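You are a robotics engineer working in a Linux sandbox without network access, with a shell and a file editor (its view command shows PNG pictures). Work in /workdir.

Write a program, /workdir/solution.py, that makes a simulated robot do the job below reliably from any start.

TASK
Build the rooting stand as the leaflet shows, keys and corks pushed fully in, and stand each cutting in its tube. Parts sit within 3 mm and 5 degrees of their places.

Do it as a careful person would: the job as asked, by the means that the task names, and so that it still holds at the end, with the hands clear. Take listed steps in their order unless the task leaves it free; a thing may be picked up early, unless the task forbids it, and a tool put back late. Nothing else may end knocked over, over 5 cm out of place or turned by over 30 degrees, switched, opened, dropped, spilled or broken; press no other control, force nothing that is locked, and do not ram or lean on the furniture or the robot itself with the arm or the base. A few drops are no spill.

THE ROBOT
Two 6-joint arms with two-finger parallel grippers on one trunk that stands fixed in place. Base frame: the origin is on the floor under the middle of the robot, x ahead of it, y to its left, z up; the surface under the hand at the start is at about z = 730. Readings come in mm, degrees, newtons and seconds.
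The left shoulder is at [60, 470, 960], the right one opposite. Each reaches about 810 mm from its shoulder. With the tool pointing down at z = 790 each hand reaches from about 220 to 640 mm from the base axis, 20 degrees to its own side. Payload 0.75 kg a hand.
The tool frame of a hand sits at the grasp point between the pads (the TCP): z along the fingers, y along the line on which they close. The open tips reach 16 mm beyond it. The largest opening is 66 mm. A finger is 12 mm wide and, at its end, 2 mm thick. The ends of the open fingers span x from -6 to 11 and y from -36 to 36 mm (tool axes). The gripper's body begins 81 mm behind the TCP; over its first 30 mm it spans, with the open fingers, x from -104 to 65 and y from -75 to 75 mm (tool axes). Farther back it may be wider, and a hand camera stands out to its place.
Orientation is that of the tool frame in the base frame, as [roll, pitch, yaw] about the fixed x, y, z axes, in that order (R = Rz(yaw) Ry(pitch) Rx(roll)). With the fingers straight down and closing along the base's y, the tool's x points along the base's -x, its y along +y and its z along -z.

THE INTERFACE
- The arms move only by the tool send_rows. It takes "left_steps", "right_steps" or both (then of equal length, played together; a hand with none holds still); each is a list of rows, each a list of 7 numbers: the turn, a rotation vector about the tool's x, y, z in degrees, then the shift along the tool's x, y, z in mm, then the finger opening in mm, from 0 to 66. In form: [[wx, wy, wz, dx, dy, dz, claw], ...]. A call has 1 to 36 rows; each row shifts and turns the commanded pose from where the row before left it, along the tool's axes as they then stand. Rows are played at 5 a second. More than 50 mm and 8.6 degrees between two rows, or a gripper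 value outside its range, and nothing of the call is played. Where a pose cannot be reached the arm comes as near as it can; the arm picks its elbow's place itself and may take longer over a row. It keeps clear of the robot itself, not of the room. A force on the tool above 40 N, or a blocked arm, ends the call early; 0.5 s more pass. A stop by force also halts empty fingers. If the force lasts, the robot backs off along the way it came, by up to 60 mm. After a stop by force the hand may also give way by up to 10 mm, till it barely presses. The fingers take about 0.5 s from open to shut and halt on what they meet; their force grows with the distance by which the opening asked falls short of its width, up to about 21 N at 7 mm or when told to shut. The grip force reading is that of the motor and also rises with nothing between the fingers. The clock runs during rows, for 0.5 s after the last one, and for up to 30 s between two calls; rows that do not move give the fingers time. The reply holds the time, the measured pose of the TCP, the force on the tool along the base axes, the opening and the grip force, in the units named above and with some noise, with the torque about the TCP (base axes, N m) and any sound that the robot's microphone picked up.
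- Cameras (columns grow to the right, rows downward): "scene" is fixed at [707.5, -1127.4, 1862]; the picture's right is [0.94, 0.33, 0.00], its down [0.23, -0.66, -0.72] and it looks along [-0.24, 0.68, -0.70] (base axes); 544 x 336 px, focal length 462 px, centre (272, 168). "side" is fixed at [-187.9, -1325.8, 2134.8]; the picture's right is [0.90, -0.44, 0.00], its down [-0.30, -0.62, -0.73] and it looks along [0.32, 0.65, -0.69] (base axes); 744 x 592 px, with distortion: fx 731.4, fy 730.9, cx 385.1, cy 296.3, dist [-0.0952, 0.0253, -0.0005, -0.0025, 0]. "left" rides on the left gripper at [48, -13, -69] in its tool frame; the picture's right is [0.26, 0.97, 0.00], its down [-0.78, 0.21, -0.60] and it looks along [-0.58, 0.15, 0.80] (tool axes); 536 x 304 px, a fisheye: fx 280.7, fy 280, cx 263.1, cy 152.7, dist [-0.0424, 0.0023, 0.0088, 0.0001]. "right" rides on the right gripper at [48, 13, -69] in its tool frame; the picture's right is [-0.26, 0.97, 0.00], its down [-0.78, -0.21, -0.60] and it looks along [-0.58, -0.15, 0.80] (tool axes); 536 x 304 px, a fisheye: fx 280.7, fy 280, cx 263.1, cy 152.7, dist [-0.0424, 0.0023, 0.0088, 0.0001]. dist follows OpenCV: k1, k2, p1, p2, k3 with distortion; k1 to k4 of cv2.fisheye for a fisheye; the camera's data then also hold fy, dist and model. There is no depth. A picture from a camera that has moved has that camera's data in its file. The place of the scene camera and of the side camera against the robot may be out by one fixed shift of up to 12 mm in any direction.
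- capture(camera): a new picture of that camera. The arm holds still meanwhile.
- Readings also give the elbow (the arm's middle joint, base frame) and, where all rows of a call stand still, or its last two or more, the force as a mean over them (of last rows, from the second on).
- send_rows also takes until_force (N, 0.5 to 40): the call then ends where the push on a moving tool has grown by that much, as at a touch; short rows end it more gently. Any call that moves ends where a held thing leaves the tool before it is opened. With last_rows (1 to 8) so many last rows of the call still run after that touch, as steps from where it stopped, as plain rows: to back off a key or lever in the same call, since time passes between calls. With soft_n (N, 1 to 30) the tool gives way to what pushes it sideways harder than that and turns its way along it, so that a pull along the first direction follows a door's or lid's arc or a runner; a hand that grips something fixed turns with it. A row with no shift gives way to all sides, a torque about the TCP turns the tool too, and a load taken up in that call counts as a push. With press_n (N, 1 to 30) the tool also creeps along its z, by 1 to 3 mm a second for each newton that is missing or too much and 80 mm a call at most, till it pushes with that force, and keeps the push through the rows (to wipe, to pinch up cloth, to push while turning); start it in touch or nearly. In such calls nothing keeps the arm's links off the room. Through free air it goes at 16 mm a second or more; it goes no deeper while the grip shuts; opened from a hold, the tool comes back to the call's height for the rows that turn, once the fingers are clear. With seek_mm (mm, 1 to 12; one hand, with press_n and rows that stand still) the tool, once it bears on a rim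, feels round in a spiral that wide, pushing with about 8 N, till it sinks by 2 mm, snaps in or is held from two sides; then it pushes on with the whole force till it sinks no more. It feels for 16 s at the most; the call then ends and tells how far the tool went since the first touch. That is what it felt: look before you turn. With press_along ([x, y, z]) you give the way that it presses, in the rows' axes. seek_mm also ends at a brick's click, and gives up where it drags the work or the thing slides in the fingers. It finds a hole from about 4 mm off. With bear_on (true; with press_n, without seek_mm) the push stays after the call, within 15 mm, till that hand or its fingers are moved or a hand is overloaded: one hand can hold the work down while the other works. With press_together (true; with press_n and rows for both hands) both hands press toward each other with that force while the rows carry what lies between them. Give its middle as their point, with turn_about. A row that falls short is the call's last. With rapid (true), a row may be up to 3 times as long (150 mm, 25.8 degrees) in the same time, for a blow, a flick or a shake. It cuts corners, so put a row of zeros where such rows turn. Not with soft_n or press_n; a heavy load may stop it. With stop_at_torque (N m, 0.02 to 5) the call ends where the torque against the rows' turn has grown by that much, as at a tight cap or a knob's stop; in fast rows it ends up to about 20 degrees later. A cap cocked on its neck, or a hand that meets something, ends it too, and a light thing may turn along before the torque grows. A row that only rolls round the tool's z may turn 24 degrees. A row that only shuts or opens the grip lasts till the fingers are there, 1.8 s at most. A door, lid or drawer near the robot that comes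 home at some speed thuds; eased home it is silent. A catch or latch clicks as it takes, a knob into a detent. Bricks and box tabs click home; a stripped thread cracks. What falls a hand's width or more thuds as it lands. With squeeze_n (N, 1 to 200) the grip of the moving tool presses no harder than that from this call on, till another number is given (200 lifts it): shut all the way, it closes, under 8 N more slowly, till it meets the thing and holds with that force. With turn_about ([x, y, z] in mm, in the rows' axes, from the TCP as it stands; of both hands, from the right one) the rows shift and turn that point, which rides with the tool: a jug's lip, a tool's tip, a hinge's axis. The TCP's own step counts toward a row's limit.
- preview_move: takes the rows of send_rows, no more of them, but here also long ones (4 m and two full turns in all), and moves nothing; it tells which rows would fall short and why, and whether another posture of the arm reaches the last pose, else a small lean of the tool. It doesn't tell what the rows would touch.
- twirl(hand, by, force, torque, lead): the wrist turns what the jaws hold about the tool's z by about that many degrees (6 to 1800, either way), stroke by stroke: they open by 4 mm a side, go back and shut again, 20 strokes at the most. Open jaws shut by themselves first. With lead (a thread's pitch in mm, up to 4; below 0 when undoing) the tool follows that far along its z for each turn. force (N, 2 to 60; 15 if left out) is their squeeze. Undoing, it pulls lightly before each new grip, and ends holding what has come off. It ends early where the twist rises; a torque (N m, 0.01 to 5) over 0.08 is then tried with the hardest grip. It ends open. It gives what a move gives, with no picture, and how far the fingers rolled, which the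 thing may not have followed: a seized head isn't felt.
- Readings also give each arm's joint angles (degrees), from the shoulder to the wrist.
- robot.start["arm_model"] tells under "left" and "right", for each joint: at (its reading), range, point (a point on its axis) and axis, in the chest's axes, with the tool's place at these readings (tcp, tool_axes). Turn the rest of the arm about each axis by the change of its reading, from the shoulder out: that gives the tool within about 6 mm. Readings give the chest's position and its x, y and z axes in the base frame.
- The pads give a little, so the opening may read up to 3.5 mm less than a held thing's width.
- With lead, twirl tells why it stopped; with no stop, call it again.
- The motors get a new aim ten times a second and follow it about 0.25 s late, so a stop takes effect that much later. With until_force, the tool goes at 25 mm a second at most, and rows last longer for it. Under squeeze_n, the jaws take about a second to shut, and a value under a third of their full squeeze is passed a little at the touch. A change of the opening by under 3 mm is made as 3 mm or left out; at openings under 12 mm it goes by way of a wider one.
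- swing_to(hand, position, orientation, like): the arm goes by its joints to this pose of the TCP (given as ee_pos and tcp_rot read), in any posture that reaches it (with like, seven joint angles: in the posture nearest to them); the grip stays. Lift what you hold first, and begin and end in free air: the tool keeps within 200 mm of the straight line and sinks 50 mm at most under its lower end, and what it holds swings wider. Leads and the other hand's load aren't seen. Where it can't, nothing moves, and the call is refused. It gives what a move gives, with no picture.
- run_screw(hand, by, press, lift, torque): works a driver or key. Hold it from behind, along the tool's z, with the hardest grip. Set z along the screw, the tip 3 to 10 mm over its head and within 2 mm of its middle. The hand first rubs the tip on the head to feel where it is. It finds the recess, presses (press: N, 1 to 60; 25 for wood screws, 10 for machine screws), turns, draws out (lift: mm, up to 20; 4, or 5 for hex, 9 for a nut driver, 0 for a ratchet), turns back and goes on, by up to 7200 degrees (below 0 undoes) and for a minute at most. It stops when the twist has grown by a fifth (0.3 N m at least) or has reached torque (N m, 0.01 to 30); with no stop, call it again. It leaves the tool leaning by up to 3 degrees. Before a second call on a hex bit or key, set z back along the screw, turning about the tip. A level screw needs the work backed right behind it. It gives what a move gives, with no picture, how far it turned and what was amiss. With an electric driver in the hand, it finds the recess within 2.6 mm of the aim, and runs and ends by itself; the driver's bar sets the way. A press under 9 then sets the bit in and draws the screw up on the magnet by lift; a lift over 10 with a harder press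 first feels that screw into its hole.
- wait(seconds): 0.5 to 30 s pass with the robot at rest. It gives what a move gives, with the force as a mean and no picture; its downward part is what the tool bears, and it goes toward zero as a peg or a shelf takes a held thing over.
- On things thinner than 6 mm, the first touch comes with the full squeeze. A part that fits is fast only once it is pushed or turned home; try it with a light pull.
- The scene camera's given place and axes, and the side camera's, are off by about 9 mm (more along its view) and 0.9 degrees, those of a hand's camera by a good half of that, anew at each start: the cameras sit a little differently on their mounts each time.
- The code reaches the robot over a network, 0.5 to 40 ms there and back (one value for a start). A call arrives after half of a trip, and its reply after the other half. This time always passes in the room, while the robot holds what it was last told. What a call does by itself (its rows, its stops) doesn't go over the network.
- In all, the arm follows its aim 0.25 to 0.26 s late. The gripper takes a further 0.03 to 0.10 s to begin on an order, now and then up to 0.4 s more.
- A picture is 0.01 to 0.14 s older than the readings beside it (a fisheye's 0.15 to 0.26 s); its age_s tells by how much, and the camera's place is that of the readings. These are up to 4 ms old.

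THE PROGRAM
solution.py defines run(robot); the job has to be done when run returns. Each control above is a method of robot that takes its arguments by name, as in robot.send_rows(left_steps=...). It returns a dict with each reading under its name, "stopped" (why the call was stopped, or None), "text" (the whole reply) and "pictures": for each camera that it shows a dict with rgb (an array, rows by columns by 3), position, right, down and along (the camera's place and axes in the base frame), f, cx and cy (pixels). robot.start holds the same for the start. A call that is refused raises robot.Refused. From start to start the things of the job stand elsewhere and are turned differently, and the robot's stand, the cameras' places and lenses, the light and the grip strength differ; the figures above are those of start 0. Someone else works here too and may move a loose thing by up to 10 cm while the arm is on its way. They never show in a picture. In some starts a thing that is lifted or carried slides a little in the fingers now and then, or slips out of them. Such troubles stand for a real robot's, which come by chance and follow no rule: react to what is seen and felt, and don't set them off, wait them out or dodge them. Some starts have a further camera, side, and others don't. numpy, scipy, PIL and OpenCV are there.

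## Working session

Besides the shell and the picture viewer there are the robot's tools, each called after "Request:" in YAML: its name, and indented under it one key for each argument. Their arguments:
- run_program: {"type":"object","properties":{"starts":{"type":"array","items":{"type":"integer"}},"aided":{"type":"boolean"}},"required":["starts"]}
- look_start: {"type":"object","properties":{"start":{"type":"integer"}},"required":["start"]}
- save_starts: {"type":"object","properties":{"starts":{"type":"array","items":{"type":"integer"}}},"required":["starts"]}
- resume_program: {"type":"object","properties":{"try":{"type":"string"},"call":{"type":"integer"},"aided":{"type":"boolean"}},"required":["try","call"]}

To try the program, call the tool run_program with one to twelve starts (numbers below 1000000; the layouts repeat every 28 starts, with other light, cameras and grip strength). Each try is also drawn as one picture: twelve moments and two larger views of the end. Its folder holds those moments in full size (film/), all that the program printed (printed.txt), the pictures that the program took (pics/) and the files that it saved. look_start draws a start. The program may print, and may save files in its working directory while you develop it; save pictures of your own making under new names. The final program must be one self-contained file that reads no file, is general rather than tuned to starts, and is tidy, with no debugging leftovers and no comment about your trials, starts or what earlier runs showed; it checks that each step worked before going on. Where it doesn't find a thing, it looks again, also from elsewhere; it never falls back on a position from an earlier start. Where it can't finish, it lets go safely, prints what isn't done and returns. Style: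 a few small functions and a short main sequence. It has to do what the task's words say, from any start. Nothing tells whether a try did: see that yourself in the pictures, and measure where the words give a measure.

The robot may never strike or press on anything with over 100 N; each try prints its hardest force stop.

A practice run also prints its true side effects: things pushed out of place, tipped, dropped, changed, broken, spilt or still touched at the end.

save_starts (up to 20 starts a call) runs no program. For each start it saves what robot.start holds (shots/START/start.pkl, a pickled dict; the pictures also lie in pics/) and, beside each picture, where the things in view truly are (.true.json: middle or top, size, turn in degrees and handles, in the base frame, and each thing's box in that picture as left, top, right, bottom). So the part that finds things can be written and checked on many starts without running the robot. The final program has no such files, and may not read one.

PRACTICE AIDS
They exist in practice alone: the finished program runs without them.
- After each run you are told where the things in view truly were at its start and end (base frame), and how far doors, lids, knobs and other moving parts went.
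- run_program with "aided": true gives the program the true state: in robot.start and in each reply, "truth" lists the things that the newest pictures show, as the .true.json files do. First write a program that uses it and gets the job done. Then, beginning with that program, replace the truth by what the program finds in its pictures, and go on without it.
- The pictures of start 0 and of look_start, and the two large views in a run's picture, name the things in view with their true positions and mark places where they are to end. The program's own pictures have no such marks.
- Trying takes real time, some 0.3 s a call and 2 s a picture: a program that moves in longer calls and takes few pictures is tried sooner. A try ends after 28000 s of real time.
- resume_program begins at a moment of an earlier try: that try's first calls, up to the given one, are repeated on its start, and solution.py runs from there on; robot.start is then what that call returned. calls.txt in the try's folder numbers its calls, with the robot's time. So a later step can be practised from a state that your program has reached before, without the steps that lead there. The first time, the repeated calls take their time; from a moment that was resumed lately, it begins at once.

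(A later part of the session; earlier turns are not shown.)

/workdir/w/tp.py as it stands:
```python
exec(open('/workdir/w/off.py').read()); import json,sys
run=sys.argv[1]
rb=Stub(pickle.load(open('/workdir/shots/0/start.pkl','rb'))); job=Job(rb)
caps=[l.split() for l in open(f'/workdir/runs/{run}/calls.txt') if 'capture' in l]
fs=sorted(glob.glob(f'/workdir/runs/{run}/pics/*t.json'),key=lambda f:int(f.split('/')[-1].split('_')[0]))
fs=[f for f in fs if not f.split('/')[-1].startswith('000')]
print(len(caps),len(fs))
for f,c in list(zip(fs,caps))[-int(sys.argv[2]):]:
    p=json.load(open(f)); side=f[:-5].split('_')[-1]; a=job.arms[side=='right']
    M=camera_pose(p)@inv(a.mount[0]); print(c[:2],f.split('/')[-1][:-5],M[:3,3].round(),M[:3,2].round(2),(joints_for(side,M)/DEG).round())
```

Request:
run_program:
  starts: [232,233,234,235,236,237,238,239,240,241,249,250]
  aided: false

```text
start 232: the program ran to its end; ended at 1921 s after 1062 calls; force stops 0; side effects: none; picture: runs/035_start232/film.png
truly, at the start (base frame, mm): stand base middle [506.0, 22.0, 740.0], turned 169.0 degrees; stand upright middle [518.0, 152.0, 794.0], turned -90.0 degrees; tenon key middle [297.0, 114.0, 737.0], turned -93.0 degrees; stand upright middle [606.0, 152.0, 794.0], turned -90.0 degrees; tenon key middle [451.0, 136.0, 749.0], turned -43.0 degrees; wide rail middle [520.0, 304.0, 743.0], turned 0.0 degrees; narrow rail middle [520.0, 224.0, 743.0], turned 0.0 degrees; rooting tube middle [572.0, -218.0, 788.0], turned -162.0 degrees; green cutting middle [487.0, -319.0, 830.0], turned -30.0 degrees; rooting tube middle [575.0, -261.0, 788.0], turned 8.0 degrees; purple cutting middle [588.0, -315.0, 832.0], turned -30.0 degrees; rooting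 tube middle [700.0, -217.0, 767.0], turned 159.0 degrees; red cutting middle [387.0, -317.0, 829.0], turned -30.0 degrees; cork collar middle [310.0, -352.0, 740.0], turned 119.0 degrees; cork collar middle [344.0, -137.0, 742.0], turned -24.0 degrees; cork collar middle [469.0, -228.0, 748.0], turned -81.0 degrees
truly, at the end (base frame, mm): stand base middle [386.0, 18.0, 740.0], turned -151.0 degrees; stand upright middle [468.0, 65.0, 787.0], turned 29.0 degrees; tenon key middle [470.0, 66.0, 827.0], turned -151.0 degrees; stand upright middle [303.0, -27.0, 787.0], turned -151.0 degrees; tenon key middle [302.0, -27.0, 827.0], turned 29.0 degrees; wide rail middle [386.0, 19.0, 777.0], turned -151.0 degrees; narrow rail middle [386.0, 19.0, 811.0], turned 29.0 degrees; rooting tube middle [431.0, 44.0, 786.0], turned -69.0 degrees; green cutting middle [430.0, 45.0, 827.0], turned -148.0 degrees; rooting tube middle [387.0, 19.0, 786.0], turned 74.0 degrees; purple cutting middle [387.0, 18.0, 828.0], turned -102.0 degrees; rooting tube middle [341.0, -6.0, 786.0], turned -58.0 degrees; red cutting middle [341.0, -6.0, 826.0], turned 88.0 degrees; cork collar middle [431.0, 44.0, 837.0], turned -119.0 degrees; cork collar middle [341.0, -6.0, 837.0], turned -41.0 degrees; cork collar middle [387.0, 19.0, 837.0], turned 98.0 degrees
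The stand is built, and each cutting stands in its tube.

start 233: the program ran to its end; ended at 2004 s after 1102 calls; force stops 0; side effects: none; picture: runs/035_start233/film.png
truly, at the start (base frame, mm): stand base middle [500.0, -32.0, 740.0], turned -41.0 degrees; stand upright middle [468.0, 152.0, 794.0], turned -90.0 degrees; tenon key middle [272.0, 115.0, 741.0], turned 120.0 degrees; stand upright middle [556.0, 152.0, 794.0], turned -90.0 degrees; tenon key middle [256.0, 235.0, 745.0], turned 151.0 degrees; wide rail middle [470.0, 304.0, 743.0], turned 0.0 degrees; narrow rail middle [470.0, 224.0, 743.0], turned 0.0 degrees; rooting tube middle [527.0, -265.0, 788.0], turned -111.0 degrees; green cutting middle [437.0, -331.0, 830.0], turned -30.0 degrees; rooting tube middle [342.0, -258.0, 788.0], turned 148.0 degrees; purple cutting middle [538.0, -328.0, 832.0], turned -30.0 degrees; rooting tube middle [672.0, -323.0, 743.0], turned 89.0 degrees; red cutting middle [338.0, -328.0, 829.0], turned -30.0 degrees; cork collar middle [282.0, -303.0, 748.0], turned -165.0 degrees; cork collar middle [306.0, -133.0, 740.0], turned 153.0 degrees; cork collar middle [590.0, -259.0, 748.0], turned 104.0 degrees
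truly, at the end (base frame, mm): stand base middle [339.0, 12.0, 740.0], turned 29.0 degrees; stand upright middle [422.0, 59.0, 787.0], turned 29.0 degrees; tenon key middle [423.0, 59.0, 827.0], turned -151.0 degrees; stand upright middle [257.0, -34.0, 787.0], turned -151.0 degrees; tenon key middle [256.0, -35.0, 827.0], turned 29.0 degrees; wide rail middle [340.0, 12.0, 778.0], turned 29.0 degrees; narrow rail middle [339.0, 12.0, 811.0], turned 29.0 degrees; rooting tube middle [340.0, 13.0, 786.0], turned 79.0 degrees; green cutting middle [387.0, 37.0, 827.0], turned 80.0 degrees; rooting tube middle [385.0, 38.0, 786.0], turned 14.0 degrees; purple cutting middle [341.0, 12.0, 829.0], turned -96.0 degrees; rooting tube middle [294.0, -13.0, 786.0], turned -83.0 degrees; red cutting middle [294.0, -13.0, 826.0], turned -32.0 degrees; cork collar middle [294.0, -13.0, 837.0], turned -90.0 degrees; cork collar middle [385.0, 38.0, 837.0], turned 17.0 degrees; cork collar middle [340.0, 13.0, 837.0], turned 150.0 degrees
The stand is built, and each cutting stands in its tube.

start 234: the program ran to its end; ended at 1865 s after 1024 calls; force stops 0; side effects: none; picture: runs/035_start234/film.png
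truly, at the start (base frame, mm): stand base middle [461.0, 38.0, 740.0], turned -149.0 degrees; stand upright middle [518.0, 202.0, 794.0], turned -90.0 degrees; tenon key middle [668.0, 184.0, 741.0], turned -90.0 degrees; stand upright middle [606.0, 202.0, 794.0], turned -90.0 degrees; tenon key middle [357.0, 298.0, 749.0], turned -155.0 degrees; wide rail middle [520.0, 354.0, 743.0], turned 0.0 degrees; narrow rail middle [520.0, 274.0, 743.0], turned 0.0 degrees; rooting tube middle [651.0, -135.0, 788.0], turned 179.0 degrees; green cutting middle [487.0, -269.0, 830.0], turned -30.0 degrees; rooting tube middle [466.0, -212.0, 788.0], turned 39.0 degrees; purple cutting middle [588.0, -265.0, 832.0], turned -30.0 degrees; rooting tube middle [729.0, -280.0, 743.0], turned 87.0 degrees; red cutting middle [388.0, -267.0, 829.0], turned -30.0 degrees; cork collar middle [614.0, -197.0, 748.0], turned 6.0 degrees; cork collar middle [307.0, -290.0, 742.0], turned -62.0 degrees; cork collar middle [309.0, -164.0, 740.0], turned -116.0 degrees
truly, at the end (base frame, mm): stand base middle [388.0, 18.0, 740.0], turned -150.0 degrees; stand upright middle [470.0, 65.0, 787.0], turned 30.0 degrees; tenon key middle [470.0, 66.0, 827.0], turned -150.0 degrees; stand upright middle [306.0, -31.0, 787.0], turned -149.0 degrees; tenon key middle [305.0, -31.0, 827.0], turned 31.0 degrees; wide rail middle [388.0, 17.0, 778.0], turned -150.0 degrees; narrow rail middle [388.0, 17.0, 811.0], turned 31.0 degrees; rooting tube middle [388.0, 18.0, 786.0], turned -166.0 degrees; green cutting middle [432.0, 44.0, 827.0], turned -109.0 degrees; rooting tube middle [433.0, 44.0, 786.0], turned 172.0 degrees; purple cutting middle [389.0, 19.0, 829.0], turned -103.0 degrees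; rooting tube middle [343.0, -8.0, 786.0], turned -104.0 degrees; red cutting middle [343.0, -7.0, 826.0], turned -152.0 degrees; cork collar middle [388.0, 18.0, 837.0], turned 128.0 degrees; cork collar middle [343.0, -8.0, 837.0], turned -77.0 degrees; cork collar middle [433.0, 44.0, 837.0], turned 145.0 degrees
The stand is built, and each cutting stands in its tube.

start 235: the program ran to its end; ended at 1776 s after 1012 calls; force stops 0; side effects: none; picture: runs/035_start235/film.png
truly, at the start (base frame, mm): stand base middle [493.0, 26.0, 740.0], turned -2.0 degrees; stand upright middle [514.0, 146.0, 794.0], turned -89.0 degrees; tenon key middle [375.0, 208.0, 749.0], turned 81.0 degrees; stand upright middle [602.0, 147.0, 794.0], turned -89.0 degrees; tenon key middle [318.0, 107.0, 747.0], turned 23.0 degrees; wide rail middle [513.0, 298.0, 743.0], turned 1.0 degrees; narrow rail middle [515.0, 218.0, 743.0], turned 1.0 degrees; rooting tube middle [622.0, -210.0, 788.0], turned -66.0 degrees; green cutting middle [499.0, -327.0, 830.0], turned -29.0 degrees; rooting tube middle [623.0, -159.0, 788.0], turned 152.0 degrees; purple cutting middle [600.0, -321.0, 832.0], turned -29.0 degrees; rooting tube middle [342.0, -223.0, 788.0], turned -175.0 degrees; red cutting middle [399.0, -326.0, 829.0], turned -29.0 degrees; cork collar middle [324.0, -324.0, 742.0], turned -67.0 degrees; cork collar middle [332.0, -132.0, 740.0], turned -137.0 degrees; cork collar middle [470.0, -234.0, 748.0], turned 11.0 degrees
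truly, at the end (base frame, mm): stand base middle [385.0, 11.0, 740.0], turned 30.0 degrees; stand upright middle [468.0, 57.0, 787.0], turned 30.0 degrees; tenon key middle [301.0, -37.0, 827.0], turned 29.0 degrees; stand upright middle [302.0, -36.0, 787.0], turned -150.0 degrees; tenon key middle [469.0, 57.0, 827.0], turned -151.0 degrees; wide rail middle [385.0, 11.0, 777.0], turned -151.0 degrees; narrow rail middle [385.0, 10.0, 811.0], turned 29.0 degrees; rooting tube middle [386.0, 10.0, 786.0], turned 14.0 degrees; green cutting middle [429.0, 36.0, 827.0], turned -103.0 degrees; rooting tube middle [340.0, -14.0, 786.0], turned 164.0 degrees; purple cutting middle [388.0, 10.0, 829.0], turned -59.0 degrees; rooting tube middle [431.0, 36.0, 786.0], turned 164.0 degrees; red cutting middle [339.0, -14.0, 826.0], turned -92.0 degrees; cork collar middle [340.0, -14.0, 837.0], turned 163.0 degrees; cork collar middle [431.0, 36.0, 837.0], turned 125.0 degrees; cork collar middle [386.0, 10.0, 837.0], turned 162.0 degrees
The stand is built, and each cutting stands in its tube.

start 236: the program ran to its end; ended at 2177 s after 1183 calls; force stops 0; side effects: none; picture: runs/035_start236/film.png
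truly, at the start (base frame, mm): stand base middle [441.0, -27.0, 740.0], turned 170.0 degrees; stand upright middle [512.0, 146.0, 794.0], turned -91.0 degrees; tenon key middle [384.0, 93.0, 737.0], turned -176.0 degrees; stand upright middle [600.0, 144.0, 794.0], turned -91.0 degrees; tenon key middle [314.0, 183.0, 748.0], turned 32.0 degrees; wide rail middle [517.0, 298.0, 743.0], turned -1.0 degrees; narrow rail middle [515.0, 218.0, 743.0], turned -1.0 degrees; rooting tube middle [633.0, -190.0, 788.0], turned -83.0 degrees; green cutting middle [504.0, -326.0, 830.0], turned -34.0 degrees; rooting tube middle [596.0, -235.0, 788.0], turned -161.0 degrees; purple cutting middle [605.0, -328.0, 832.0], turned -34.0 degrees; rooting tube middle [424.0, -257.0, 788.0], turned -59.0 degrees; red cutting middle [404.0, -317.0, 829.0], turned -34.0 degrees; cork collar middle [331.0, -267.0, 742.0], turned -121.0 degrees; cork collar middle [322.0, -136.0, 740.0], turned 172.0 degrees; cork collar middle [681.0, -328.0, 742.0], turned 62.0 degrees
truly, at the end (base frame, mm): stand base middle [385.0, 9.0, 740.0], turned -149.0 degrees; stand upright middle [466.0, 58.0, 787.0], turned 31.0 degrees; tenon key middle [467.0, 58.0, 827.0], turned -149.0 degrees; stand upright middle [303.0, -39.0, 787.0], turned -149.0 degrees; tenon key middle [302.0, -40.0, 827.0], turned 31.0 degrees; wide rail middle [384.0, 9.0, 777.0], turned -149.0 degrees; narrow rail middle [384.0, 10.0, 811.0], turned -149.0 degrees; rooting tube middle [341.0, -17.0, 786.0], turned -104.0 degrees; green cutting middle [428.0, 36.0, 827.0], turned -107.0 degrees; rooting tube middle [385.0, 9.0, 786.0], turned -74.0 degrees; purple cutting middle [385.0, 9.0, 828.0], turned -120.0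 degrees; rooting tube middle [430.0, 36.0, 786.0], turned 87.0 degrees; red cutting middle [339.0, -16.0, 826.0], turned -128.0 degrees; cork collar middle [385.0, 9.0, 837.0], turned 135.0 degrees; cork collar middle [430.0, 36.0, 837.0], turned 53.0 degrees; cork collar middle [341.0, -17.0, 837.0], turned 154.0 degrees
Trouble: the wide rail has slipped out of the fingers.
The stand is built, and each cutting stands in its tube.

start 237: the program ran to its end; ended at 2092 s after 1162 calls; force stops 0; side effects: none; picture: runs/035_start237/film.png
truly, at the start (base frame, mm): stand base middle [502.0, 147.0, 740.0], turned 170.0 degrees; stand upright middle [468.0, 302.0, 794.0], turned -90.0 degrees; tenon key middle [316.0, 428.0, 749.0], turned -175.0 degrees; stand upright middle [556.0, 302.0, 794.0], turned -90.0 degrees; tenon key middle [269.0, 308.0, 748.0], turned -18.0 degrees; wide rail middle [470.0, 454.0, 743.0], turned 0.0 degrees; narrow rail middle [470.0, 374.0, 743.0], turned 0.0 degrees; rooting tube middle [378.0, 56.0, 743.0], turned -2.0 degrees; green cutting middle [454.0, -187.0, 830.0], turned -31.0 degrees; rooting tube middle [298.0, -178.0, 788.0], turned 99.0 degrees; purple cutting middle [555.0, -186.0, 832.0], turned -31.0 degrees; rooting tube middle [661.0, -82.0, 767.0], turned -29.0 degrees; red cutting middle [354.0, -186.0, 829.0], turned -31.0 degrees; cork collar middle [457.0, -124.0, 748.0], turned -83.0 degrees; cork collar middle [556.0, -71.0, 748.0], turned 22.0 degrees; cork collar middle [272.0, -64.0, 742.0], turned -95.0 degrees
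truly, at the end (base frame, mm): stand base middle [341.0, 100.0, 740.0], turned -150.0 degrees; stand upright middle [424.0, 148.0, 787.0], turned -150.0 degrees; tenon key middle [425.0, 148.0, 827.0], turned -150.0 degrees; stand upright middle [259.0, 54.0, 787.0], turned -150.0 degrees; tenon key middle [258.0, 54.0, 827.0], turned 29.0 degrees; wide rail middle [341.0, 101.0, 777.0], turned 30.0 degrees; narrow rail middle [342.0, 101.0, 811.0], turned -151.0 degrees; rooting tube middle [342.0, 101.0, 786.0], turned -18.0 degrees; green cutting middle [385.0, 126.0, 827.0], turned -96.0 degrees; rooting tube middle [387.0, 126.0, 786.0], turned -159.0 degrees; purple cutting middle [343.0, 102.0, 829.0], turned -75.0 degrees; rooting tube middle [296.0, 75.0, 786.0], turned 142.0 degrees; red cutting middle [298.0, 75.0, 826.0], turned 93.0 degrees; cork collar middle [387.0, 126.0, 837.0], turned 26.0 degrees; cork collar middle [296.0, 75.0, 837.0], turned 78.0 degrees; cork collar middle [342.0, 101.0, 837.0], turned -174.0 degrees
Trouble: the narrow rail has been moved, or something is in the fingers' way.
Trouble: the red cutting has been moved, or something is in the fingers' way.
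The stand is built, and each cutting stands in its tube.

start 238: the program ran to its end; ended at 1899 s after 1057 calls; force stops 0; side effects: none; picture: runs/035_start238/film.png
truly, at the start (base frame, mm): stand base middle [539.0, -11.0, 740.0], turned 39.0 degrees; stand upright middle [564.0, 144.0, 794.0], turned -91.0 degrees; tenon key middle [361.0, 127.0, 746.0], turned 149.0 degrees; stand upright middle [652.0, 142.0, 794.0], turned -91.0 degrees; tenon key middle [408.0, 274.0, 749.0], turned -50.0 degrees; wide rail middle [569.0, 296.0, 743.0], turned -1.0 degrees; narrow rail middle [568.0, 216.0, 743.0], turned -1.0 degrees; rooting tube middle [723.0, -238.0, 780.0], turned -123.0 degrees; green cutting middle [542.0, -317.0, 830.0], turned -28.0 degrees; rooting tube middle [360.0, -177.0, 780.0], turned 119.0 degrees; purple cutting middle [643.0, -309.0, 832.0], turned -28.0 degrees; rooting tube middle [516.0, -99.0, 757.0], turned 103.0 degrees; red cutting middle [442.0, -319.0, 829.0], turned -28.0 degrees; cork collar middle [461.0, -243.0, 748.0], turned -159.0 degrees; cork collar middle [507.0, -251.0, 748.0], turned -88.0 degrees; cork collar middle [383.0, -335.0, 748.0], turned -159.0 degrees
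truly, at the end (base frame, mm): stand base middle [437.0, 16.0, 740.0], turned 31.0 degrees; stand upright middle [519.0, 65.0, 787.0], turned -149.0 degrees; tenon key middle [520.0, 66.0, 827.0], turned -149.0 degrees; stand upright middle [356.0, -32.0, 787.0], turned -149.0 degrees; tenon key middle [355.0, -33.0, 827.0], turned 29.0 degrees; wide rail middle [437.0, 17.0, 777.0], turned -149.0 degrees; narrow rail middle [437.0, 16.0, 811.0], turned 31.0 degrees; rooting tube middle [392.0, -11.0, 786.0], turned 148.0 degrees; green cutting middle [480.0, 44.0, 827.0], turned -127.0 degrees; rooting tube middle [437.0, 17.0, 786.0], turned 22.0 degrees; purple cutting middle [438.0, 17.0, 828.0], turned -93.0 degrees; rooting tube middle [482.0, 42.0, 786.0], turned -14.0 degrees; red cutting middle [391.0, -10.0, 826.0], turned -107.0 degrees; cork collar middle [437.0, 17.0, 837.0], turned -34.0 degrees; cork collar middle [392.0, -11.0, 837.0], turned 1.0 degrees; cork collar middle [482.0, 42.0, 837.0], turned -74.0 degrees
Trouble: the base has been moved, or something is in the fingers' way.
Trouble: the key has been moved, or something is in the fingers' way.
The stand is built, and each cutting stands in its tube.

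start 239: the program ran to its end; ended at 2022 s after 1138 calls; force stops 0; side effects: none; picture: runs/035_start239/film.png
truly, at the start (base frame, mm): stand base middle [519.0, 37.0, 740.0], turned 144.0 degrees; stand upright middle [456.0, 199.0, 794.0], turned -91.0 degrees; tenon key middle [389.0, 190.0, 749.0], turned -92.0 degrees; stand upright middle [543.0, 198.0, 794.0], turned -91.0 degrees; tenon key middle [312.0, 156.0, 737.0], turned -170.0 degrees; wide rail middle [459.0, 351.0, 743.0], turned -1.0 degrees; narrow rail middle [458.0, 271.0, 743.0], turned -1.0 degrees; rooting tube middle [483.0, -187.0, 788.0], turned 148.0 degrees; green cutting middle [437.0, -269.0, 830.0], turned -30.0 degrees; rooting tube middle [643.0, -186.0, 772.0], turned -117.0 degrees; purple cutting middle [538.0, -265.0, 832.0], turned -30.0 degrees; rooting tube middle [569.0, -108.0, 788.0], turned 67.0 degrees; red cutting middle [337.0, -267.0, 829.0], turned -30.0 degrees; cork collar middle [620.0, -295.0, 740.0], turned -42.0 degrees; cork collar middle [360.0, -175.0, 748.0], turned -33.0 degrees; cork collar middle [264.0, -270.0, 740.0], turned -150.0 degrees
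truly, at the end (base frame, mm): stand base middle [351.0, 20.0, 740.0], turned -150.0 degrees; stand upright middle [433.0, 66.0, 787.0], turned -150.0 degrees; tenon key middle [267.0, -27.0, 827.0], turned 30.0 degrees; stand upright middle [268.0, -27.0, 787.0], turned -150.0 degrees; tenon key middle [434.0, 67.0, 827.0], turned -150.0 degrees; wide rail middle [350.0, 20.0, 777.0], turned 29.0 degrees; narrow rail middle [350.0, 20.0, 811.0], turned 29.0 degrees; rooting tube middle [396.0, 45.0, 786.0], turned -98.0 degrees; green cutting middle [395.0, 46.0, 827.0], turned -115.0 degrees; rooting tube middle [305.0, -5.0, 786.0], turned -17.0 degrees; purple cutting middle [351.0, 19.0, 828.0], turned -97.0 degrees; rooting tube middle [351.0, 19.0, 786.0], turned 140.0 degrees; red cutting middle [307.0, -4.0, 826.0], turned 96.0 degrees; cork collar middle [396.0, 45.0, 837.0], turned -34.0 degrees; cork collar middle [351.0, 19.0, 837.0], turned 148.0 degrees; cork collar middle [305.0, -5.0, 837.0], turned -59.0 degrees
Trouble: the base has been moved, or something is in the fingers' way.
Trouble: the tube has been moved, or something is in the fingers' way.
The stand is built, and each cutting stands in its tube.

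start 240: the program ran to its end; ended at 1890 s after 1044 calls; force stops 0; side effects: none; picture: runs/035_start240/film.png
truly, at the start (base frame, mm): stand base middle [478.0, 96.0, 740.0], turned 8.0 degrees; stand upright middle [468.0, 252.0, 794.0], turned -90.0 degrees; tenon key middle [316.0, 316.0, 749.0], turned 49.0 degrees; stand upright middle [556.0, 252.0, 794.0], turned -90.0 degrees; tenon key middle [288.0, 266.0, 749.0], turned 169.0 degrees; wide rail middle [470.0, 404.0, 743.0], turned 0.0 degrees; narrow rail middle [470.0, 324.0, 743.0], turned 0.0 degrees; rooting tube middle [632.0, -135.0, 769.0], turned 124.0 degrees; green cutting middle [426.0, -207.0, 830.0], turned -29.0 degrees; rooting tube middle [287.0, 33.0, 743.0], turned 1.0 degrees; purple cutting middle [527.0, -201.0, 832.0], turned -29.0 degrees; rooting tube middle [294.0, -101.0, 788.0], turned -69.0 degrees; red cutting middle [326.0, -206.0, 829.0], turned -29.0 degrees; cork collar middle [546.0, -48.0, 748.0], turned -96.0 degrees; cork collar middle [408.0, -115.0, 748.0], turned -64.0 degrees; cork collar middle [501.0, -154.0, 748.0], turned 172.0 degrees
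truly, at the end (base frame, mm): stand base middle [346.0, 60.0, 740.0], turned 31.0 degrees; stand upright middle [428.0, 109.0, 787.0], turned -149.0 degrees; tenon key middle [429.0, 110.0, 827.0], turned -149.0 degrees; stand upright middle [264.0, 12.0, 787.0], turned 31.0 degrees; tenon key middle [264.0, 12.0, 827.0], turned 31.0 degrees; wide rail middle [347.0, 60.0, 777.0], turned 31.0 degrees; narrow rail middle [346.0, 61.0, 811.0], turned 31.0 degrees; rooting tube middle [302.0, 34.0, 786.0], turned 105.0 degrees; green cutting middle [389.0, 87.0, 827.0], turned -110.0 degrees; rooting tube middle [347.0, 60.0, 786.0], turned 165.0 degrees; purple cutting middle [347.0, 60.0, 829.0], turned -91.0 degrees; rooting tube middle [391.0, 87.0, 786.0], turned 24.0 degrees; red cutting middle [301.0, 33.0, 826.0], turned -67.0 degrees; cork collar middle [391.0, 87.0, 837.0], turned -74.0 degrees; cork collar middle [302.0, 34.0, 837.0], turned 42.0 degrees; cork collar middle [347.0, 60.0, 837.0], turned -105.0 degrees
The stand is built, and each cutting stands in its tube.

start 241: the program ran to its end; ended at 1922 s after 1055 calls; force stops 0; side effects: none; picture: runs/035_start241/film.png
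truly, at the start (base frame, mm): stand base middle [545.0, -15.0, 740.0], turned 32.0 degrees; stand upright middle [498.0, 163.0, 794.0], turned -91.0 degrees; tenon key middle [314.0, 269.0, 749.0], turned 119.0 degrees; stand upright middle [586.0, 163.0, 794.0], turned -91.0 degrees; tenon key middle [392.0, 153.0, 749.0], turned -18.0 degrees; wide rail middle [501.0, 315.0, 743.0], turned -1.0 degrees; narrow rail middle [501.0, 235.0, 743.0], turned -1.0 degrees; rooting tube middle [411.0, -273.0, 788.0], turned -29.0 degrees; green cutting middle [486.0, -331.0, 830.0], turned -28.0 degrees; rooting tube middle [477.0, -266.0, 788.0], turned 140.0 degrees; purple cutting middle [586.0, -323.0, 832.0], turned -28.0 degrees; rooting tube middle [321.0, -98.0, 743.0], turned -175.0 degrees; red cutting middle [386.0, -333.0, 829.0], turned -28.0 degrees; cork collar middle [633.0, -235.0, 748.0], turned 82.0 degrees; cork collar middle [624.0, -170.0, 748.0], turned 145.0 degrees; cork collar middle [302.0, -300.0, 743.0], turned -135.0 degrees
truly, at the end (base frame, mm): stand base middle [384.0, 18.0, 740.0], turned 31.0 degrees; stand upright middle [466.0, 66.0, 787.0], turned 31.0 degrees; tenon key middle [467.0, 66.0, 827.0], turned -149.0 degrees; stand upright middle [302.0, -31.0, 787.0], turned -149.0 degrees; tenon key middle [301.0, -32.0, 827.0], turned 32.0 degrees; wide rail middle [384.0, 18.0, 777.0], turned -150.0 degrees; narrow rail middle [384.0, 18.0, 811.0], turned -149.0 degrees; rooting tube middle [429.0, 45.0, 786.0], turned 122.0 degrees; green cutting middle [428.0, 46.0, 827.0], turned -139.0 degrees; rooting tube middle [384.0, 18.0, 786.0], turned -98.0 degrees; purple cutting middle [385.0, 17.0, 828.0], turned -104.0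 degrees; rooting tube middle [340.0, -9.0, 786.0], turned -175.0 degrees; red cutting middle [339.0, -8.0, 826.0], turned -128.0 degrees; cork collar middle [384.0, 18.0, 837.0], turned 109.0 degrees; cork collar middle [429.0, 45.0, 837.0], turned -178.0 degrees; cork collar middle [340.0, -9.0, 837.0], turned 126.0 degrees
Trouble: the base has been moved, or something is in the fingers' way.
The stand is built, and each cutting stands in its tube.

start 249: the program ran to its end; ended at 2567 s after 1465 calls; force stops 0; side effects: none; picture: runs/035_start249/film.png
truly, at the start (base frame, mm): stand base middle [477.0, 24.0, 740.0], turned -22.0 degrees; stand upright middle [455.0, 187.0, 794.0], turned -87.0 degrees; tenon key middle [365.0, 179.0, 749.0], turned -87.0 degrees; stand upright middle [543.0, 192.0, 794.0], turned -87.0 degrees; tenon key middle [261.0, 240.0, 749.0], turned 92.0 degrees; wide rail middle [449.0, 339.0, 743.0], turned 3.0 degrees; narrow rail middle [453.0, 259.0, 743.0], turned 3.0 degrees; rooting tube middle [378.0, -165.0, 788.0], turned 105.0 degrees; green cutting middle [443.0, -255.0, 830.0], turned -29.0 degrees; rooting tube middle [587.0, -188.0, 788.0], turned 44.0 degrees; purple cutting middle [544.0, -249.0, 832.0], turned -29.0 degrees; rooting tube middle [660.0, -101.0, 765.0], turned 77.0 degrees; red cutting middle [343.0, -254.0, 829.0], turned -29.0 degrees; cork collar middle [294.0, -207.0, 748.0], turned 52.0 degrees; cork collar middle [304.0, -133.0, 748.0], turned 135.0 degrees; cork collar middle [267.0, -266.0, 742.0], turned -116.0 degrees
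truly, at the end (base frame, mm): stand base middle [342.0, 23.0, 740.0], turned 30.0 degrees; stand upright middle [425.0, 70.0, 787.0], turned 30.0 degrees; tenon key middle [259.0, -25.0, 827.0], turned 30.0 degrees; stand upright middle [260.0, -25.0, 787.0], turned -150.0 degrees; tenon key middle [426.0, 71.0, 827.0], turned -150.0 degrees; wide rail middle [343.0, 23.0, 777.0], turned 30.0 degrees; narrow rail middle [343.0, 23.0, 811.0], turned -150.0 degrees; rooting tube middle [387.0, 49.0, 786.0], turned 0.0 degrees; green cutting middle [385.0, 50.0, 827.0], turned -128.0 degrees; rooting tube middle [342.0, 23.0, 786.0], turned 172.0 degrees; purple cutting middle [343.0, 23.0, 828.0], turned -101.0 degrees; rooting tube middle [298.0, -2.0, 786.0], turned -158.0 degrees; red cutting middle [297.0, -1.0, 826.0], turned -121.0 degrees; cork collar middle [342.0, 23.0, 837.0], turned 146.0 degrees; cork collar middle [387.0, 49.0, 837.0], turned 111.0 degrees; cork collar middle [298.0, -2.0, 838.0], turned 167.0 degrees
Trouble: the pictures of the table don't fit together.
Trouble: the cork won't go in.
The stand is built, and each cutting stands in its tube.

start 250: the program ran to its end; ended at 1715 s after 956 calls; force stops 0; side effects: none; picture: runs/035_start250/film.png
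truly, at the start (base frame, mm): stand base middle [475.0, 77.0, 740.0], turned -6.0 degrees; stand upright middle [468.0, 202.0, 794.0], turned -90.0 degrees; tenon key middle [378.0, 177.0, 749.0], turned -160.0 degrees; stand upright middle [556.0, 202.0, 794.0], turned -90.0 degrees; tenon key middle [274.0, 205.0, 749.0], turned 163.0 degrees; wide rail middle [470.0, 354.0, 743.0], turned 0.0 degrees; narrow rail middle [470.0, 274.0, 743.0], turned 0.0 degrees; rooting tube middle [339.0, -83.0, 780.0], turned 60.0 degrees; green cutting middle [437.0, -269.0, 830.0], turned -30.0 degrees; rooting tube middle [258.0, -217.0, 780.0], turned -118.0 degrees; purple cutting middle [538.0, -265.0, 832.0], turned -30.0 degrees; rooting tube middle [421.0, -194.0, 788.0], turned 11.0 degrees; red cutting middle [337.0, -267.0, 829.0], turned -30.0 degrees; cork collar middle [552.0, -163.0, 748.0], turned -129.0 degrees; cork collar middle [263.0, -266.0, 740.0], turned 3.0 degrees; cork collar middle [369.0, -194.0, 748.0], turned 4.0 degrees
truly, at the end (base frame, mm): stand base middle [348.0, 19.0, 740.0], turned 30.0 degrees; stand upright middle [430.0, 67.0, 787.0], turned -150.0 degrees; tenon key middle [265.0, -29.0, 827.0], turned 30.0 degrees; stand upright middle [266.0, -28.0, 787.0], turned -150.0 degrees; tenon key middle [430.0, 68.0, 827.0], turned -150.0 degrees; wide rail middle [348.0, 19.0, 777.0], turned 30.0 degrees; narrow rail middle [348.0, 20.0, 811.0], turned 30.0 degrees; rooting tube middle [393.0, 45.0, 786.0], turned 157.0 degrees; green cutting middle [391.0, 46.0, 827.0], turned -116.0 degrees; rooting tube middle [303.0, -7.0, 786.0], turned -114.0 degrees; purple cutting middle [349.0, 19.0, 829.0], turned -98.0 degrees;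 rooting tube middle [347.0, 19.0, 786.0], turned 135.0 degrees; red cutting middle [304.0, -7.0, 826.0], turned 99.0 degrees; cork collar middle [393.0, 45.0, 837.0], turned -25.0 degrees; cork collar middle [303.0, -7.0, 837.0], turned 72.0 degrees; cork collar middle [347.0, 19.0, 837.0], turned 151.0 degrees
The stand is built, and each cutting stands in its tube.
```

```bash
cd /workdir; cat > w/m035.py <<'E'
import numpy as np
# base xy, heading, uprights, keys, wide, narrow, tubes, corks, cuttings(g,p,r) as reported
D={
232:((386,18),-151,[(468,65,787),(303,-27,787)],[(470,66,827),(302,-27,827)],(386,19,777),(386,19,811),[(431,44,786),(387,19,786),(341,-6,786)],[(431,44,837),(341,-6,837),(387,19,837)],[(430,45,827),(387,18,828),(341,-6,826)]),
233:((339,12),29,[(422,59,787),(257,-34,787)],[(423,59,827),(256,-35,827)],(340,12,778),(339,12,811),[(340,13,786),(385,38,786),(294,-13,786)],[(294,-13,837),(385,38,837),(340,13,837)],[(387,37,827),(341,12,829),(294,-13,826)]),
234:((388,18),-150,[(470,65,787),(306,-31,787)],[(470,66,827),(305,-31,827)],(388,17,778),(388,17,811),[(388,18,786),(433,44,786),(343,-8,786)],[(388,18,837),(343,-8,837),(433,44,837)],[(432,44,827),(389,19,829),(343,-7,826)]),
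235:((385,11),30,[(468,57,787),(302,-36,787)],[(301,-37,827),(469,57,827)],(385,11,777),(385,10,811),[(386,10,786),(340,-14,786),(431,36,786)],[(340,-14,837),(431,36,837),(386,10,837)],[(429,36,827),(388,10,829),(339,-14,826)]),
236:((385,9),-149,[(466,58,787),(303,-39,787)],[(467,58,827),(302,-40,827)],(384,9,777),(384,10,811),[(341,-17,786),(385,9,786),(430,36,786)],[(385,9,837),(430,36,837),(341,-17,837)],[(428,36,827),(385,9,828),(339,-16,826)]),
237:((341,100),-150,[(424,148,787),(259,54,787)],[(425,148,827),(258,54,827)],(341,101,777),(342,101,811),[(342,101,786),(387,126,786),(296,75,786)],[(387,126,837),(296,75,837),(342,101,837)],[(385,126,827),(343,102,829),(298,75,826)]),
238:((437,16),31,[(519,65,787),(356,-32,787)],[(520,66,827),(355,-33,827)],(437,17,777),(437,16,811),[(392,-11,786),(437,17,786),(482,42,786)],[(437,17,837),(392,-11,837),(482,42,837)],[(480,44,827),(438,17,828),(391,-10,826)]),
239:((351,20),-150,[(433,66,787),(268,-27,787)],[(267,-27,827),(434,67,827)],(350,20,777),(350,20,811),[(396,45,786),(305,-5,786),(351,19,786)],[(396,45,837),(351,19,837),(305,-5,837)],[(395,46,827),(351,19,828),(307,-4,826)]),
240:((346,60),31,[(428,109,787),(264,12,787)],[(429,110,827),(264,12,827)],(347,60,777),(346,61,811),[(302,34,786),(347,60,786),(391,87,786)],[(391,87,837),(302,34,837),(347,60,837)],[(389,87,827),(347,60,829),(301,33,826)]),
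241:((384,18),31,[(466,66,787),(302,-31,787)],[(467,66,827),(301,-32,827)],(384,18,777),(384,18,811),[(429,45,786),(384,18,786),(340,-9,786)],[(384,18,837),(429,45,837),(340,-9,837)],[(428,46,827),(385,17,828),(339,-8,826)]),
249:((342,23),30,[(425,70,787),(260,-25,787)],[(259,-25,827),(426,71,827)],(343,23,777),(343,23,811),[(387,49,786),(342,23,786),(298,-2,786)],[(342,23,837),(387,49,837),(298,-2,838)],[(385,50,827),(343,23,828),(297,-1,826)]),
250:((348,19),30,[(430,67,787),(266,-28,787)],[(265,-29,827),(430,68,827)],(348,19,777),(348,20,811),[(393,45,786),(303,-7,786),(347,19,786)],[(393,45,837),(303,-7,837),(347,19,837)],[(391,46,827),(349,19,829),(304,-7,826)])}
for s,(b,h,U,K,W,N,T,C,P) in D.items():
    a=np.radians(h); R=np.array([[np.cos(a),np.sin(a),0],[-np.sin(a),np.cos(a),0],[0,0,1]])
    def off(ps,xs,z): return max(min(np.linalg.norm(R@(np.array(p)-[*b,0])-[x,0,z]) for x in xs) for p in ps)
    print(s,*(f'{n} {v:.1f}' for n,v in dict(upright=off(U,(-95,95),787),key=off(K,(-95.2,95.2),827),wide=off([W],(0,),777.5),narrow=off([N],(0,),811),tube=off(T,(-52,0,52),786),cork=off(C,(-52,0,52),837),cutting=off(P,(-52,0,52),827.5)).items()))
E
python3 w/m035.py; python3 - <<'E'
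import cv2,numpy as np,glob
ims=[]
for s in (232,233,234,235,236,237,238,239,240,241,249,250):
    f=sorted(glob.glob(f'/workdir/runs/035_start{s}/film/*.png'))[-1]; im=cv2.imread(f); ims.append(cv2.putText(cv2.resize(im,(480,297),interpolation=cv2.INTER_AREA),str(s),(4,16),0,.6,(0,255,255),2))
cv2.imwrite('/workdir/w/b.png',np.vstack([np.hstack(ims[i:i+3]) for i in range(0,12,3)]))
E
python3 w/tp.py 035_start249 400 | awk 'NR>175 && NR<300' | cut -c1-70
```

```text
232 upright 1.4 key 2.0 wide 1.1 narrow 1.0 tube 1.4 cork 1.4 cutting 2.4
233 upright 1.1 key 1.1 wide 1.1 narrow 0.0 tube 1.4 cork 1.4 cutting 2.6
234 upright 1.5 key 1.5 wide 1.1 narrow 1.0 tube 0.0 cork 0.0 cutting 2.1
235 upright 1.7 key 2.2 wide 0.5 narrow 1.0 tube 1.4 cork 1.4 cutting 3.5
236 upright 1.1 key 1.4 wide 1.1 narrow 1.4 tube 1.0 cork 1.0 cutting 2.7
237 upright 1.5 key 1.7 wide 1.1 narrow 1.4 tube 1.4 cork 1.4 cutting 3.2
238 upright 1.0 key 1.7 wide 1.1 narrow 0.0 tube 1.0 cork 1.0 cutting 2.2
239 upright 1.5 key 1.7 wide 1.1 narrow 1.0 tube 1.4 cork 1.4 cutting 2.7
240 upright 1.1 key 1.7 wide 1.1 narrow 1.0 tube 1.0 cork 1.0 cutting 1.8
241 upright 1.1 key 1.7 wide 0.5 narrow 0.0 tube 0.6 cork 0.6 cutting 1.7
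249 upright 0.9 key 1.6 wide 1.1 narrow 1.0 tube 1.4 cork 1.8 cutting 2.5
250 upright 0.6 key 1.5 wide 0.5 narrow 1.0 tube 1.0 cork 1.0 cutting 2.3
['575', '1085.4'] 626_left [505.  18. 873.] [-0.02 -0.96 -0.26] [-30. 
['577', '1087.1'] 628_left [525.  28. 847.] [-0.02 -0.96 -0.26] [ -28.
['578', '1087.1'] 629_right [ 454. -193.  778.] [ 0.02 -0.4  -0.92] [ 
['584', '1092.1'] 635_left [525.  28. 847.] [-0.02 -0.96 -0.26] [ -28.
['585', '1092.1'] 636_right [ 455. -191.  766.] [ 0.07 -0.39 -0.92] [ 
['593', '1107.7'] 644_right [ 424. -140.  846.] [-0.14 -0.51 -0.85] [ 
['595', '1113.4'] 646_right [ 452. -181.  849.] [-0.14 -0.24 -0.96] [ 
['597', '1117.0'] 649_right [ 405. -185.  856.] [ 0.23 -0.22 -0.95] [ 
['600', '1129.2'] 652_right [ 352. -175.  783.] [ 0.68 -0.1  -0.72] [ 
['602', '1130.5'] 654_right [ 365. -173.  775.] [ 0.7  -0.1  -0.71] [ 
['608', '1145.4'] 660_left [273. 107. 908.] [-0.02 -0.7  -0.72] [-46. 
['610', '1151.3'] 662_left [359. 108. 884.] [-0.39 -0.88 -0.25] [-26. 
['611', '1151.3'] 663_right [296. -12. 909.] [-0.55  0.47 -0.69] [47. 
['619', '1158.8'] 671_left [359. 108. 884.] [-0.39 -0.88 -0.25] [-26. 
['620', '1158.8'] 672_right [296. -10. 885.] [-0.54  0.46 -0.7 ] [47. 
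['634', '1175.8'] 687_left [278. 123. 846.] [-0.02 -0.97 -0.24] [ -35.
['635', '1175.8'] 688_right [318. -27. 844.] [-0.55  0.47 -0.69] [44. 
['639', '1187.4'] 692_right [ 341. -114.  812.] [-0.42 -0.25 -0.87] [4
['641', '1191.0'] 694_right [ 286. -124.  820.] [ 0.28 -0.11 -0.95] [ 
['643', '1194.5'] 696_right [ 343. -141.  809.] [-0.48 -0.07 -0.87] [ 
['646', '1200.9'] 699_right [ 322. -127.  792.] [-0.27 -0.21 -0.94] [5
['649', '1203.1'] 702_right [ 320. -129.  774.] [-0.27 -0.21 -0.94] [5
['656', '1217.8'] 709_left [419. 171. 902.] [-0.4  -0.88 -0.26] [-16. 
['658', '1221.1'] 711_left [319. 146. 919.] [ 0.32 -0.8  -0.5 ] [ -40.
['659', '1221.1'] 712_right [385.  43. 867.] [ 0.12  0.3  -0.95] [ 56.
['669', '1235.7'] 722_left [319. 145. 919.] [ 0.32 -0.8  -0.5 ] [ -40.
['670', '1235.7'] 723_right [384.  45. 843.] [ 0.14  0.26 -0.96] [ 57.
['681', '1251.0'] 735_left [365. 181. 890.] [-0.03 -0.97 -0.25] [-17. 
['683', '1254.3'] 737_left [471. 148. 899.] [-0.7  -0.66 -0.27] [-19. 
['684', '1254.3'] 738_right [384.  47. 845.] [ 0.17  0.27 -0.95] [ 58.
['694', '1268.5'] 748_left [470. 148. 898.] [-0.7  -0.66 -0.27] [-19. 
['695', '1268.5'] 749_right [382.  44. 848.] [ 0.2   0.29 -0.94] [ 58.
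['706', '1283.6'] 760_left [461. 154. 891.] [-0.7  -0.66 -0.26] [-19. 
['708', '1286.6'] 762_left [358. 163. 915.] [-0.02 -0.87 -0.5 ] [-24. 
['709', '1286.6'] 763_right [382.  45. 849.] [ 0.23  0.29 -0.93] [ 59.
['720', '1301.5'] 774_left [357. 164. 916.] [-0.02 -0.87 -0.5 ] [-24. 
['721', '1301.5'] 775_right [382.  49. 844.] [ 0.24  0.29 -0.92] [ 59.
['734', '1320.5'] 789_left [367. 179. 887.] [-0.02 -0.97 -0.24] [-17. 
['736', '1324.7'] 791_left [450. 165. 889.] [-0.39 -0.88 -0.26] [-15. 
['737', '1324.7'] 792_right [383.  48. 843.] [ 0.24  0.28 -0.93] [ 59.
['743', '1345.3'] 798_left [338.  20. 892.] [-0.28 -0.63 -0.72] [-44. 
['745', '1347.6'] 800_left [264.   6. 908.] [-0.02 -0.7  -0.71] [-57. 
['746', '1347.6'] 801_right [ 318. -139.  794.] [-0.35 -0.09 -0.93] [4
['765', '1371.1'] 820_left [263.   7. 911.] [-0.01 -0.7  -0.71] [-57. 
['766', '1371.1'] 821_right [ 319. -133.  752.] [-0.33 -0.07 -0.94] [4
['778', '1388.3'] 834_left [336.  31. 876.] [-0.29 -0.64 -0.71] [-43. 
['781', '1397.2'] 837_left [ 163. -111.  897.] [ 0.66 -0.26 -0.7 ] [ -
['782', '1397.2'] 838_right [ 317. -129.  769.] [-0.48 -0.18 -0.86] [4
['791', '1410.0'] 847_left [ 164. -111.  895.] [ 0.66 -0.26 -0.7 ] [ -
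['792', '1410.0'] 848_right [ 314. -129.  767.] [-0.59 -0.26 -0.76] [4
['801', '1423.5'] 857_left [ 247. -122.  891.] [ 0.47 -0.17 -0.87] [ -
['803', '1427.1'] 859_left [224. -96. 872.] [ 0.47 -0.17 -0.86] [-83. 
['804', '1427.1'] 860_right [ 315. -130.  766.] [-0.58 -0.26 -0.77] [4
['812', '1439.2'] 868_left [223. -95. 875.] [ 0.47 -0.18 -0.86] [-83. 
['813', '1439.2'] 869_right [ 316. -128.  767.] [-0.58 -0.27 -0.77] [4
['823', '1452.3'] 880_left [229. -94. 877.] [ 0.47 -0.18 -0.87] [-82. 
['825', '1454.9'] 882_left [ 236. -117.  884.] [ 0.47 -0.17 -0.87] [ -
['826', '1454.9'] 883_right [ 317. -127.  767.] [-0.57 -0.28 -0.77] [4
['832', '1479.4'] 889_left [405. -37. 857.] [-0.29 -0.63 -0.72] [-43. 
['834', '1480.3'] 891_left [408. -38. 857.] [-0.29 -0.64 -0.72] [-43. 
['835', '1480.3'] 892_right [ 360. -182.  762.] [ 0.64 -0.27 -0.72] [ 
['846', '1494.6'] 903_left [410. -37. 856.] [-0.29 -0.64 -0.72] [-43. 
['847', '1494.7'] 904_right [ 358. -181.  756.] [ 0.63 -0.25 -0.73] [ 
['855', '1506.7'] 912_left [386. -39. 857.] [-0.29 -0.63 -0.72] [-45. 
['857', '1508.8'] 914_left [393. -86. 829.] [-0.28 -0.64 -0.72] [-48. 
['858', '1508.8'] 915_right [ 357. -183.  756.] [ 0.62 -0.25 -0.75] [ 
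['868', '1522.2'] 925_left [393. -85. 826.] [-0.28 -0.63 -0.72] [-48. 
['869', '1522.2'] 926_right [ 358. -180.  756.] [ 0.63 -0.25 -0.74] [ 
['881', '1538.4'] 939_left [391.  10. 883.] [-0.28 -0.64 -0.72] [-41. 
['883', '1544.8'] 941_left [470. -40. 907.] [-0.34 -0.79 -0.51] [ -36.
['884', '1544.8'] 942_right [ 358. -182.  756.] [ 0.63 -0.25 -0.74] [ 
['894', '1558.2'] 952_left [470. -40. 906.] [-0.34 -0.79 -0.51] [ -36.
['895', '1558.3'] 953_right [ 359. -182.  756.] [ 0.62 -0.25 -0.74] [ 
['905', '1576.8'] 963_left [384. -41. 857.] [-0.29 -0.64 -0.72] [-45. 
['907', '1579.0'] 965_left [392. -84. 826.] [-0.28 -0.63 -0.72] [-48. 
['908', '1579.0'] 966_right [ 357. -184.  756.] [ 0.62 -0.25 -0.75] [ 
['914', '1596.8'] 972_right [ 411. -112.  891.] [-0.19  0.4  -0.89] [ 
['916', '1598.3'] 974_right [ 354. -128.  893.] [-0.01  0.46 -0.89] [ 
['918', '1599.8'] 976_right [ 415. -111.  890.] [-0.19  0.41 -0.89] [ 
['920', '1609.2'] 979_right [ 372. -181.  830.] [-0.06 -0.3  -0.95] [ 
['922', '1615.1'] 981_right [ 335. -169.  831.] [ 0.41 -0.36 -0.84] [ 
['924', '1618.8'] 983_right [ 374. -161.  826.] [-0.14 -0.51 -0.85] [ 
['927', '1625.4'] 986_right [ 374. -185.  793.] [-0.18 -0.31 -0.93] [4
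['929', '1626.6'] 988_right [ 371. -188.  774.] [-0.19 -0.31 -0.93] [4
['936', '1642.0'] 995_left [415. 173. 898.] [-0.4  -0.88 -0.26] [-16. 
['938', '1645.3'] 997_left [320. 148. 920.] [ 0.31 -0.81 -0.5 ] [ -39.
['939', '1645.3'] 998_right [384.  43. 866.] [ 0.12  0.29 -0.95] [ 57.
['951', '1661.5'] 1010_left [321. 147. 919.] [ 0.31 -0.81 -0.5 ] [ -39
['952', '1661.6'] 1011_right [383.  45. 854.] [ 0.13  0.31 -0.94] [ 57
['964', '1678.0'] 1023_left [366. 177. 892.] [-0.02 -0.97 -0.24] [-18.
['966', '1682.1'] 1025_left [451. 162. 891.] [-0.39 -0.88 -0.26] [-16.
['967', '1682.1'] 1026_right [384.  47. 852.] [ 0.13  0.34 -0.93] [ 56
['978', '1697.2'] 1038_left [452. 162. 890.] [-0.39 -0.88 -0.26] [-16.
['979', '1697.2'] 1039_right [382.  47. 851.] [ 0.14  0.36 -0.92] [ 57
['987', '1705.1'] 1047_left [449. 158. 881.] [-0.39 -0.88 -0.26] [-16.
['989', '1709.7'] 1049_left [358. 163. 904.] [-0.02 -0.87 -0.5 ] [-24.
['990', '1709.7'] 1050_right [381.  43. 843.] [ 0.15  0.35 -0.93] [ 57
['995', '1717.4'] 1055_left [365. 174. 889.] [-0.02 -0.97 -0.25] [-18.
['996', '1717.4'] 1056_right [378.  29. 874.] [ 0.15  0.36 -0.92] [ 56
['1000', '1730.9'] 1060_left [389.  58. 889.] [ 0.01  0.01 -1.  ] [ -5
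['1010', '1746.4'] 1070_right [345. -60. 899.] [-0.07  0.84 -0.53] [ 3
['1011', '1746.5'] 1071_left [394.  53. 901.] [ 0.04 -0.02 -1.  ] [ -5
['1014', '1757.6'] 1074_right [ 310. -169.  818.] [-0.13 -0.5  -0.85] 
['1016', '1760.3'] 1076_right [ 345. -192.  802.] [-0.62 -0.34 -0.7 ] 
['1018', '1765.0'] 1078_right [ 343. -185.  802.] [-0.62 -0.34 -0.71] 
['1021', '1774.8'] 1081_right [ 291. -180.  794.] [ 0.23 -0.31 -0.92] 
['1024', '1777.0'] 1084_right [ 294. -183.  779.] [ 0.23 -0.31 -0.92] 
['1034', '1795.3'] 1095_left [318. 151. 897.] [-0.03 -0.97 -0.26] [ -2
['1036', '1799.4'] 1097_left [404. 133. 903.] [-0.39 -0.89 -0.26] [-21
['1037', '1799.4'] 1098_right [335.  18. 868.] [ 0.27  0.22 -0.94] [  
['1048', '1810.9'] 1109_left [405. 133. 903.] [-0.39 -0.89 -0.25] [-21
['1049', '1810.9'] 1110_right [336.  21. 846.] [ 0.3   0.27 -0.92] [  
['1054', '1817.1'] 1115_left [404. 134. 888.] [-0.4  -0.88 -0.25] [-21
['1055', '1817.1'] 1116_right [326.  12. 877.] [ 0.34  0.29 -0.9 ] [  
['1060', '1832.3'] 1121_left [345.  30. 888.] [ 0.    0.02 -1.  ] [ -5
['1071', '1848.1'] 1132_right [399. -76. 898.] [-0.64  0.54 -0.55] [ 3
['1072', '1848.1'] 1133_left [351.  26. 900.] [ 0.03 -0.02 -1.  ] [ -5
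['1077', '1864.0'] 1138_left [ 548.  333. 1076.] [ 0.61 -0.29 -0.74] [
['1079', '1866.0'] 1140_left [ 535.  307. 1032.] [ 0.24  0.14 -0.96] [
['1081', '1867.5'] 1142_left [ 531.  212. 1020.] [ 0.11  0.04 -0.99] [
['1083', '1870.4'] 1144_left [403. 169. 969.] [ 0.53  0.08 -0.84] [-53
['1085', '1874.3'] 1146_left [ 488.  199. 1002.] [ 0.46  0.16 -0.87] [
['1087', '1878.5'] 1149_left [ 430.  212. 1048.] [ 0.02 -0.29 -0.96] [
['1089', '1880.8'] 1151_left [ 262.  369. 1043.] [-0.31 -0.25 -0.92] [
```

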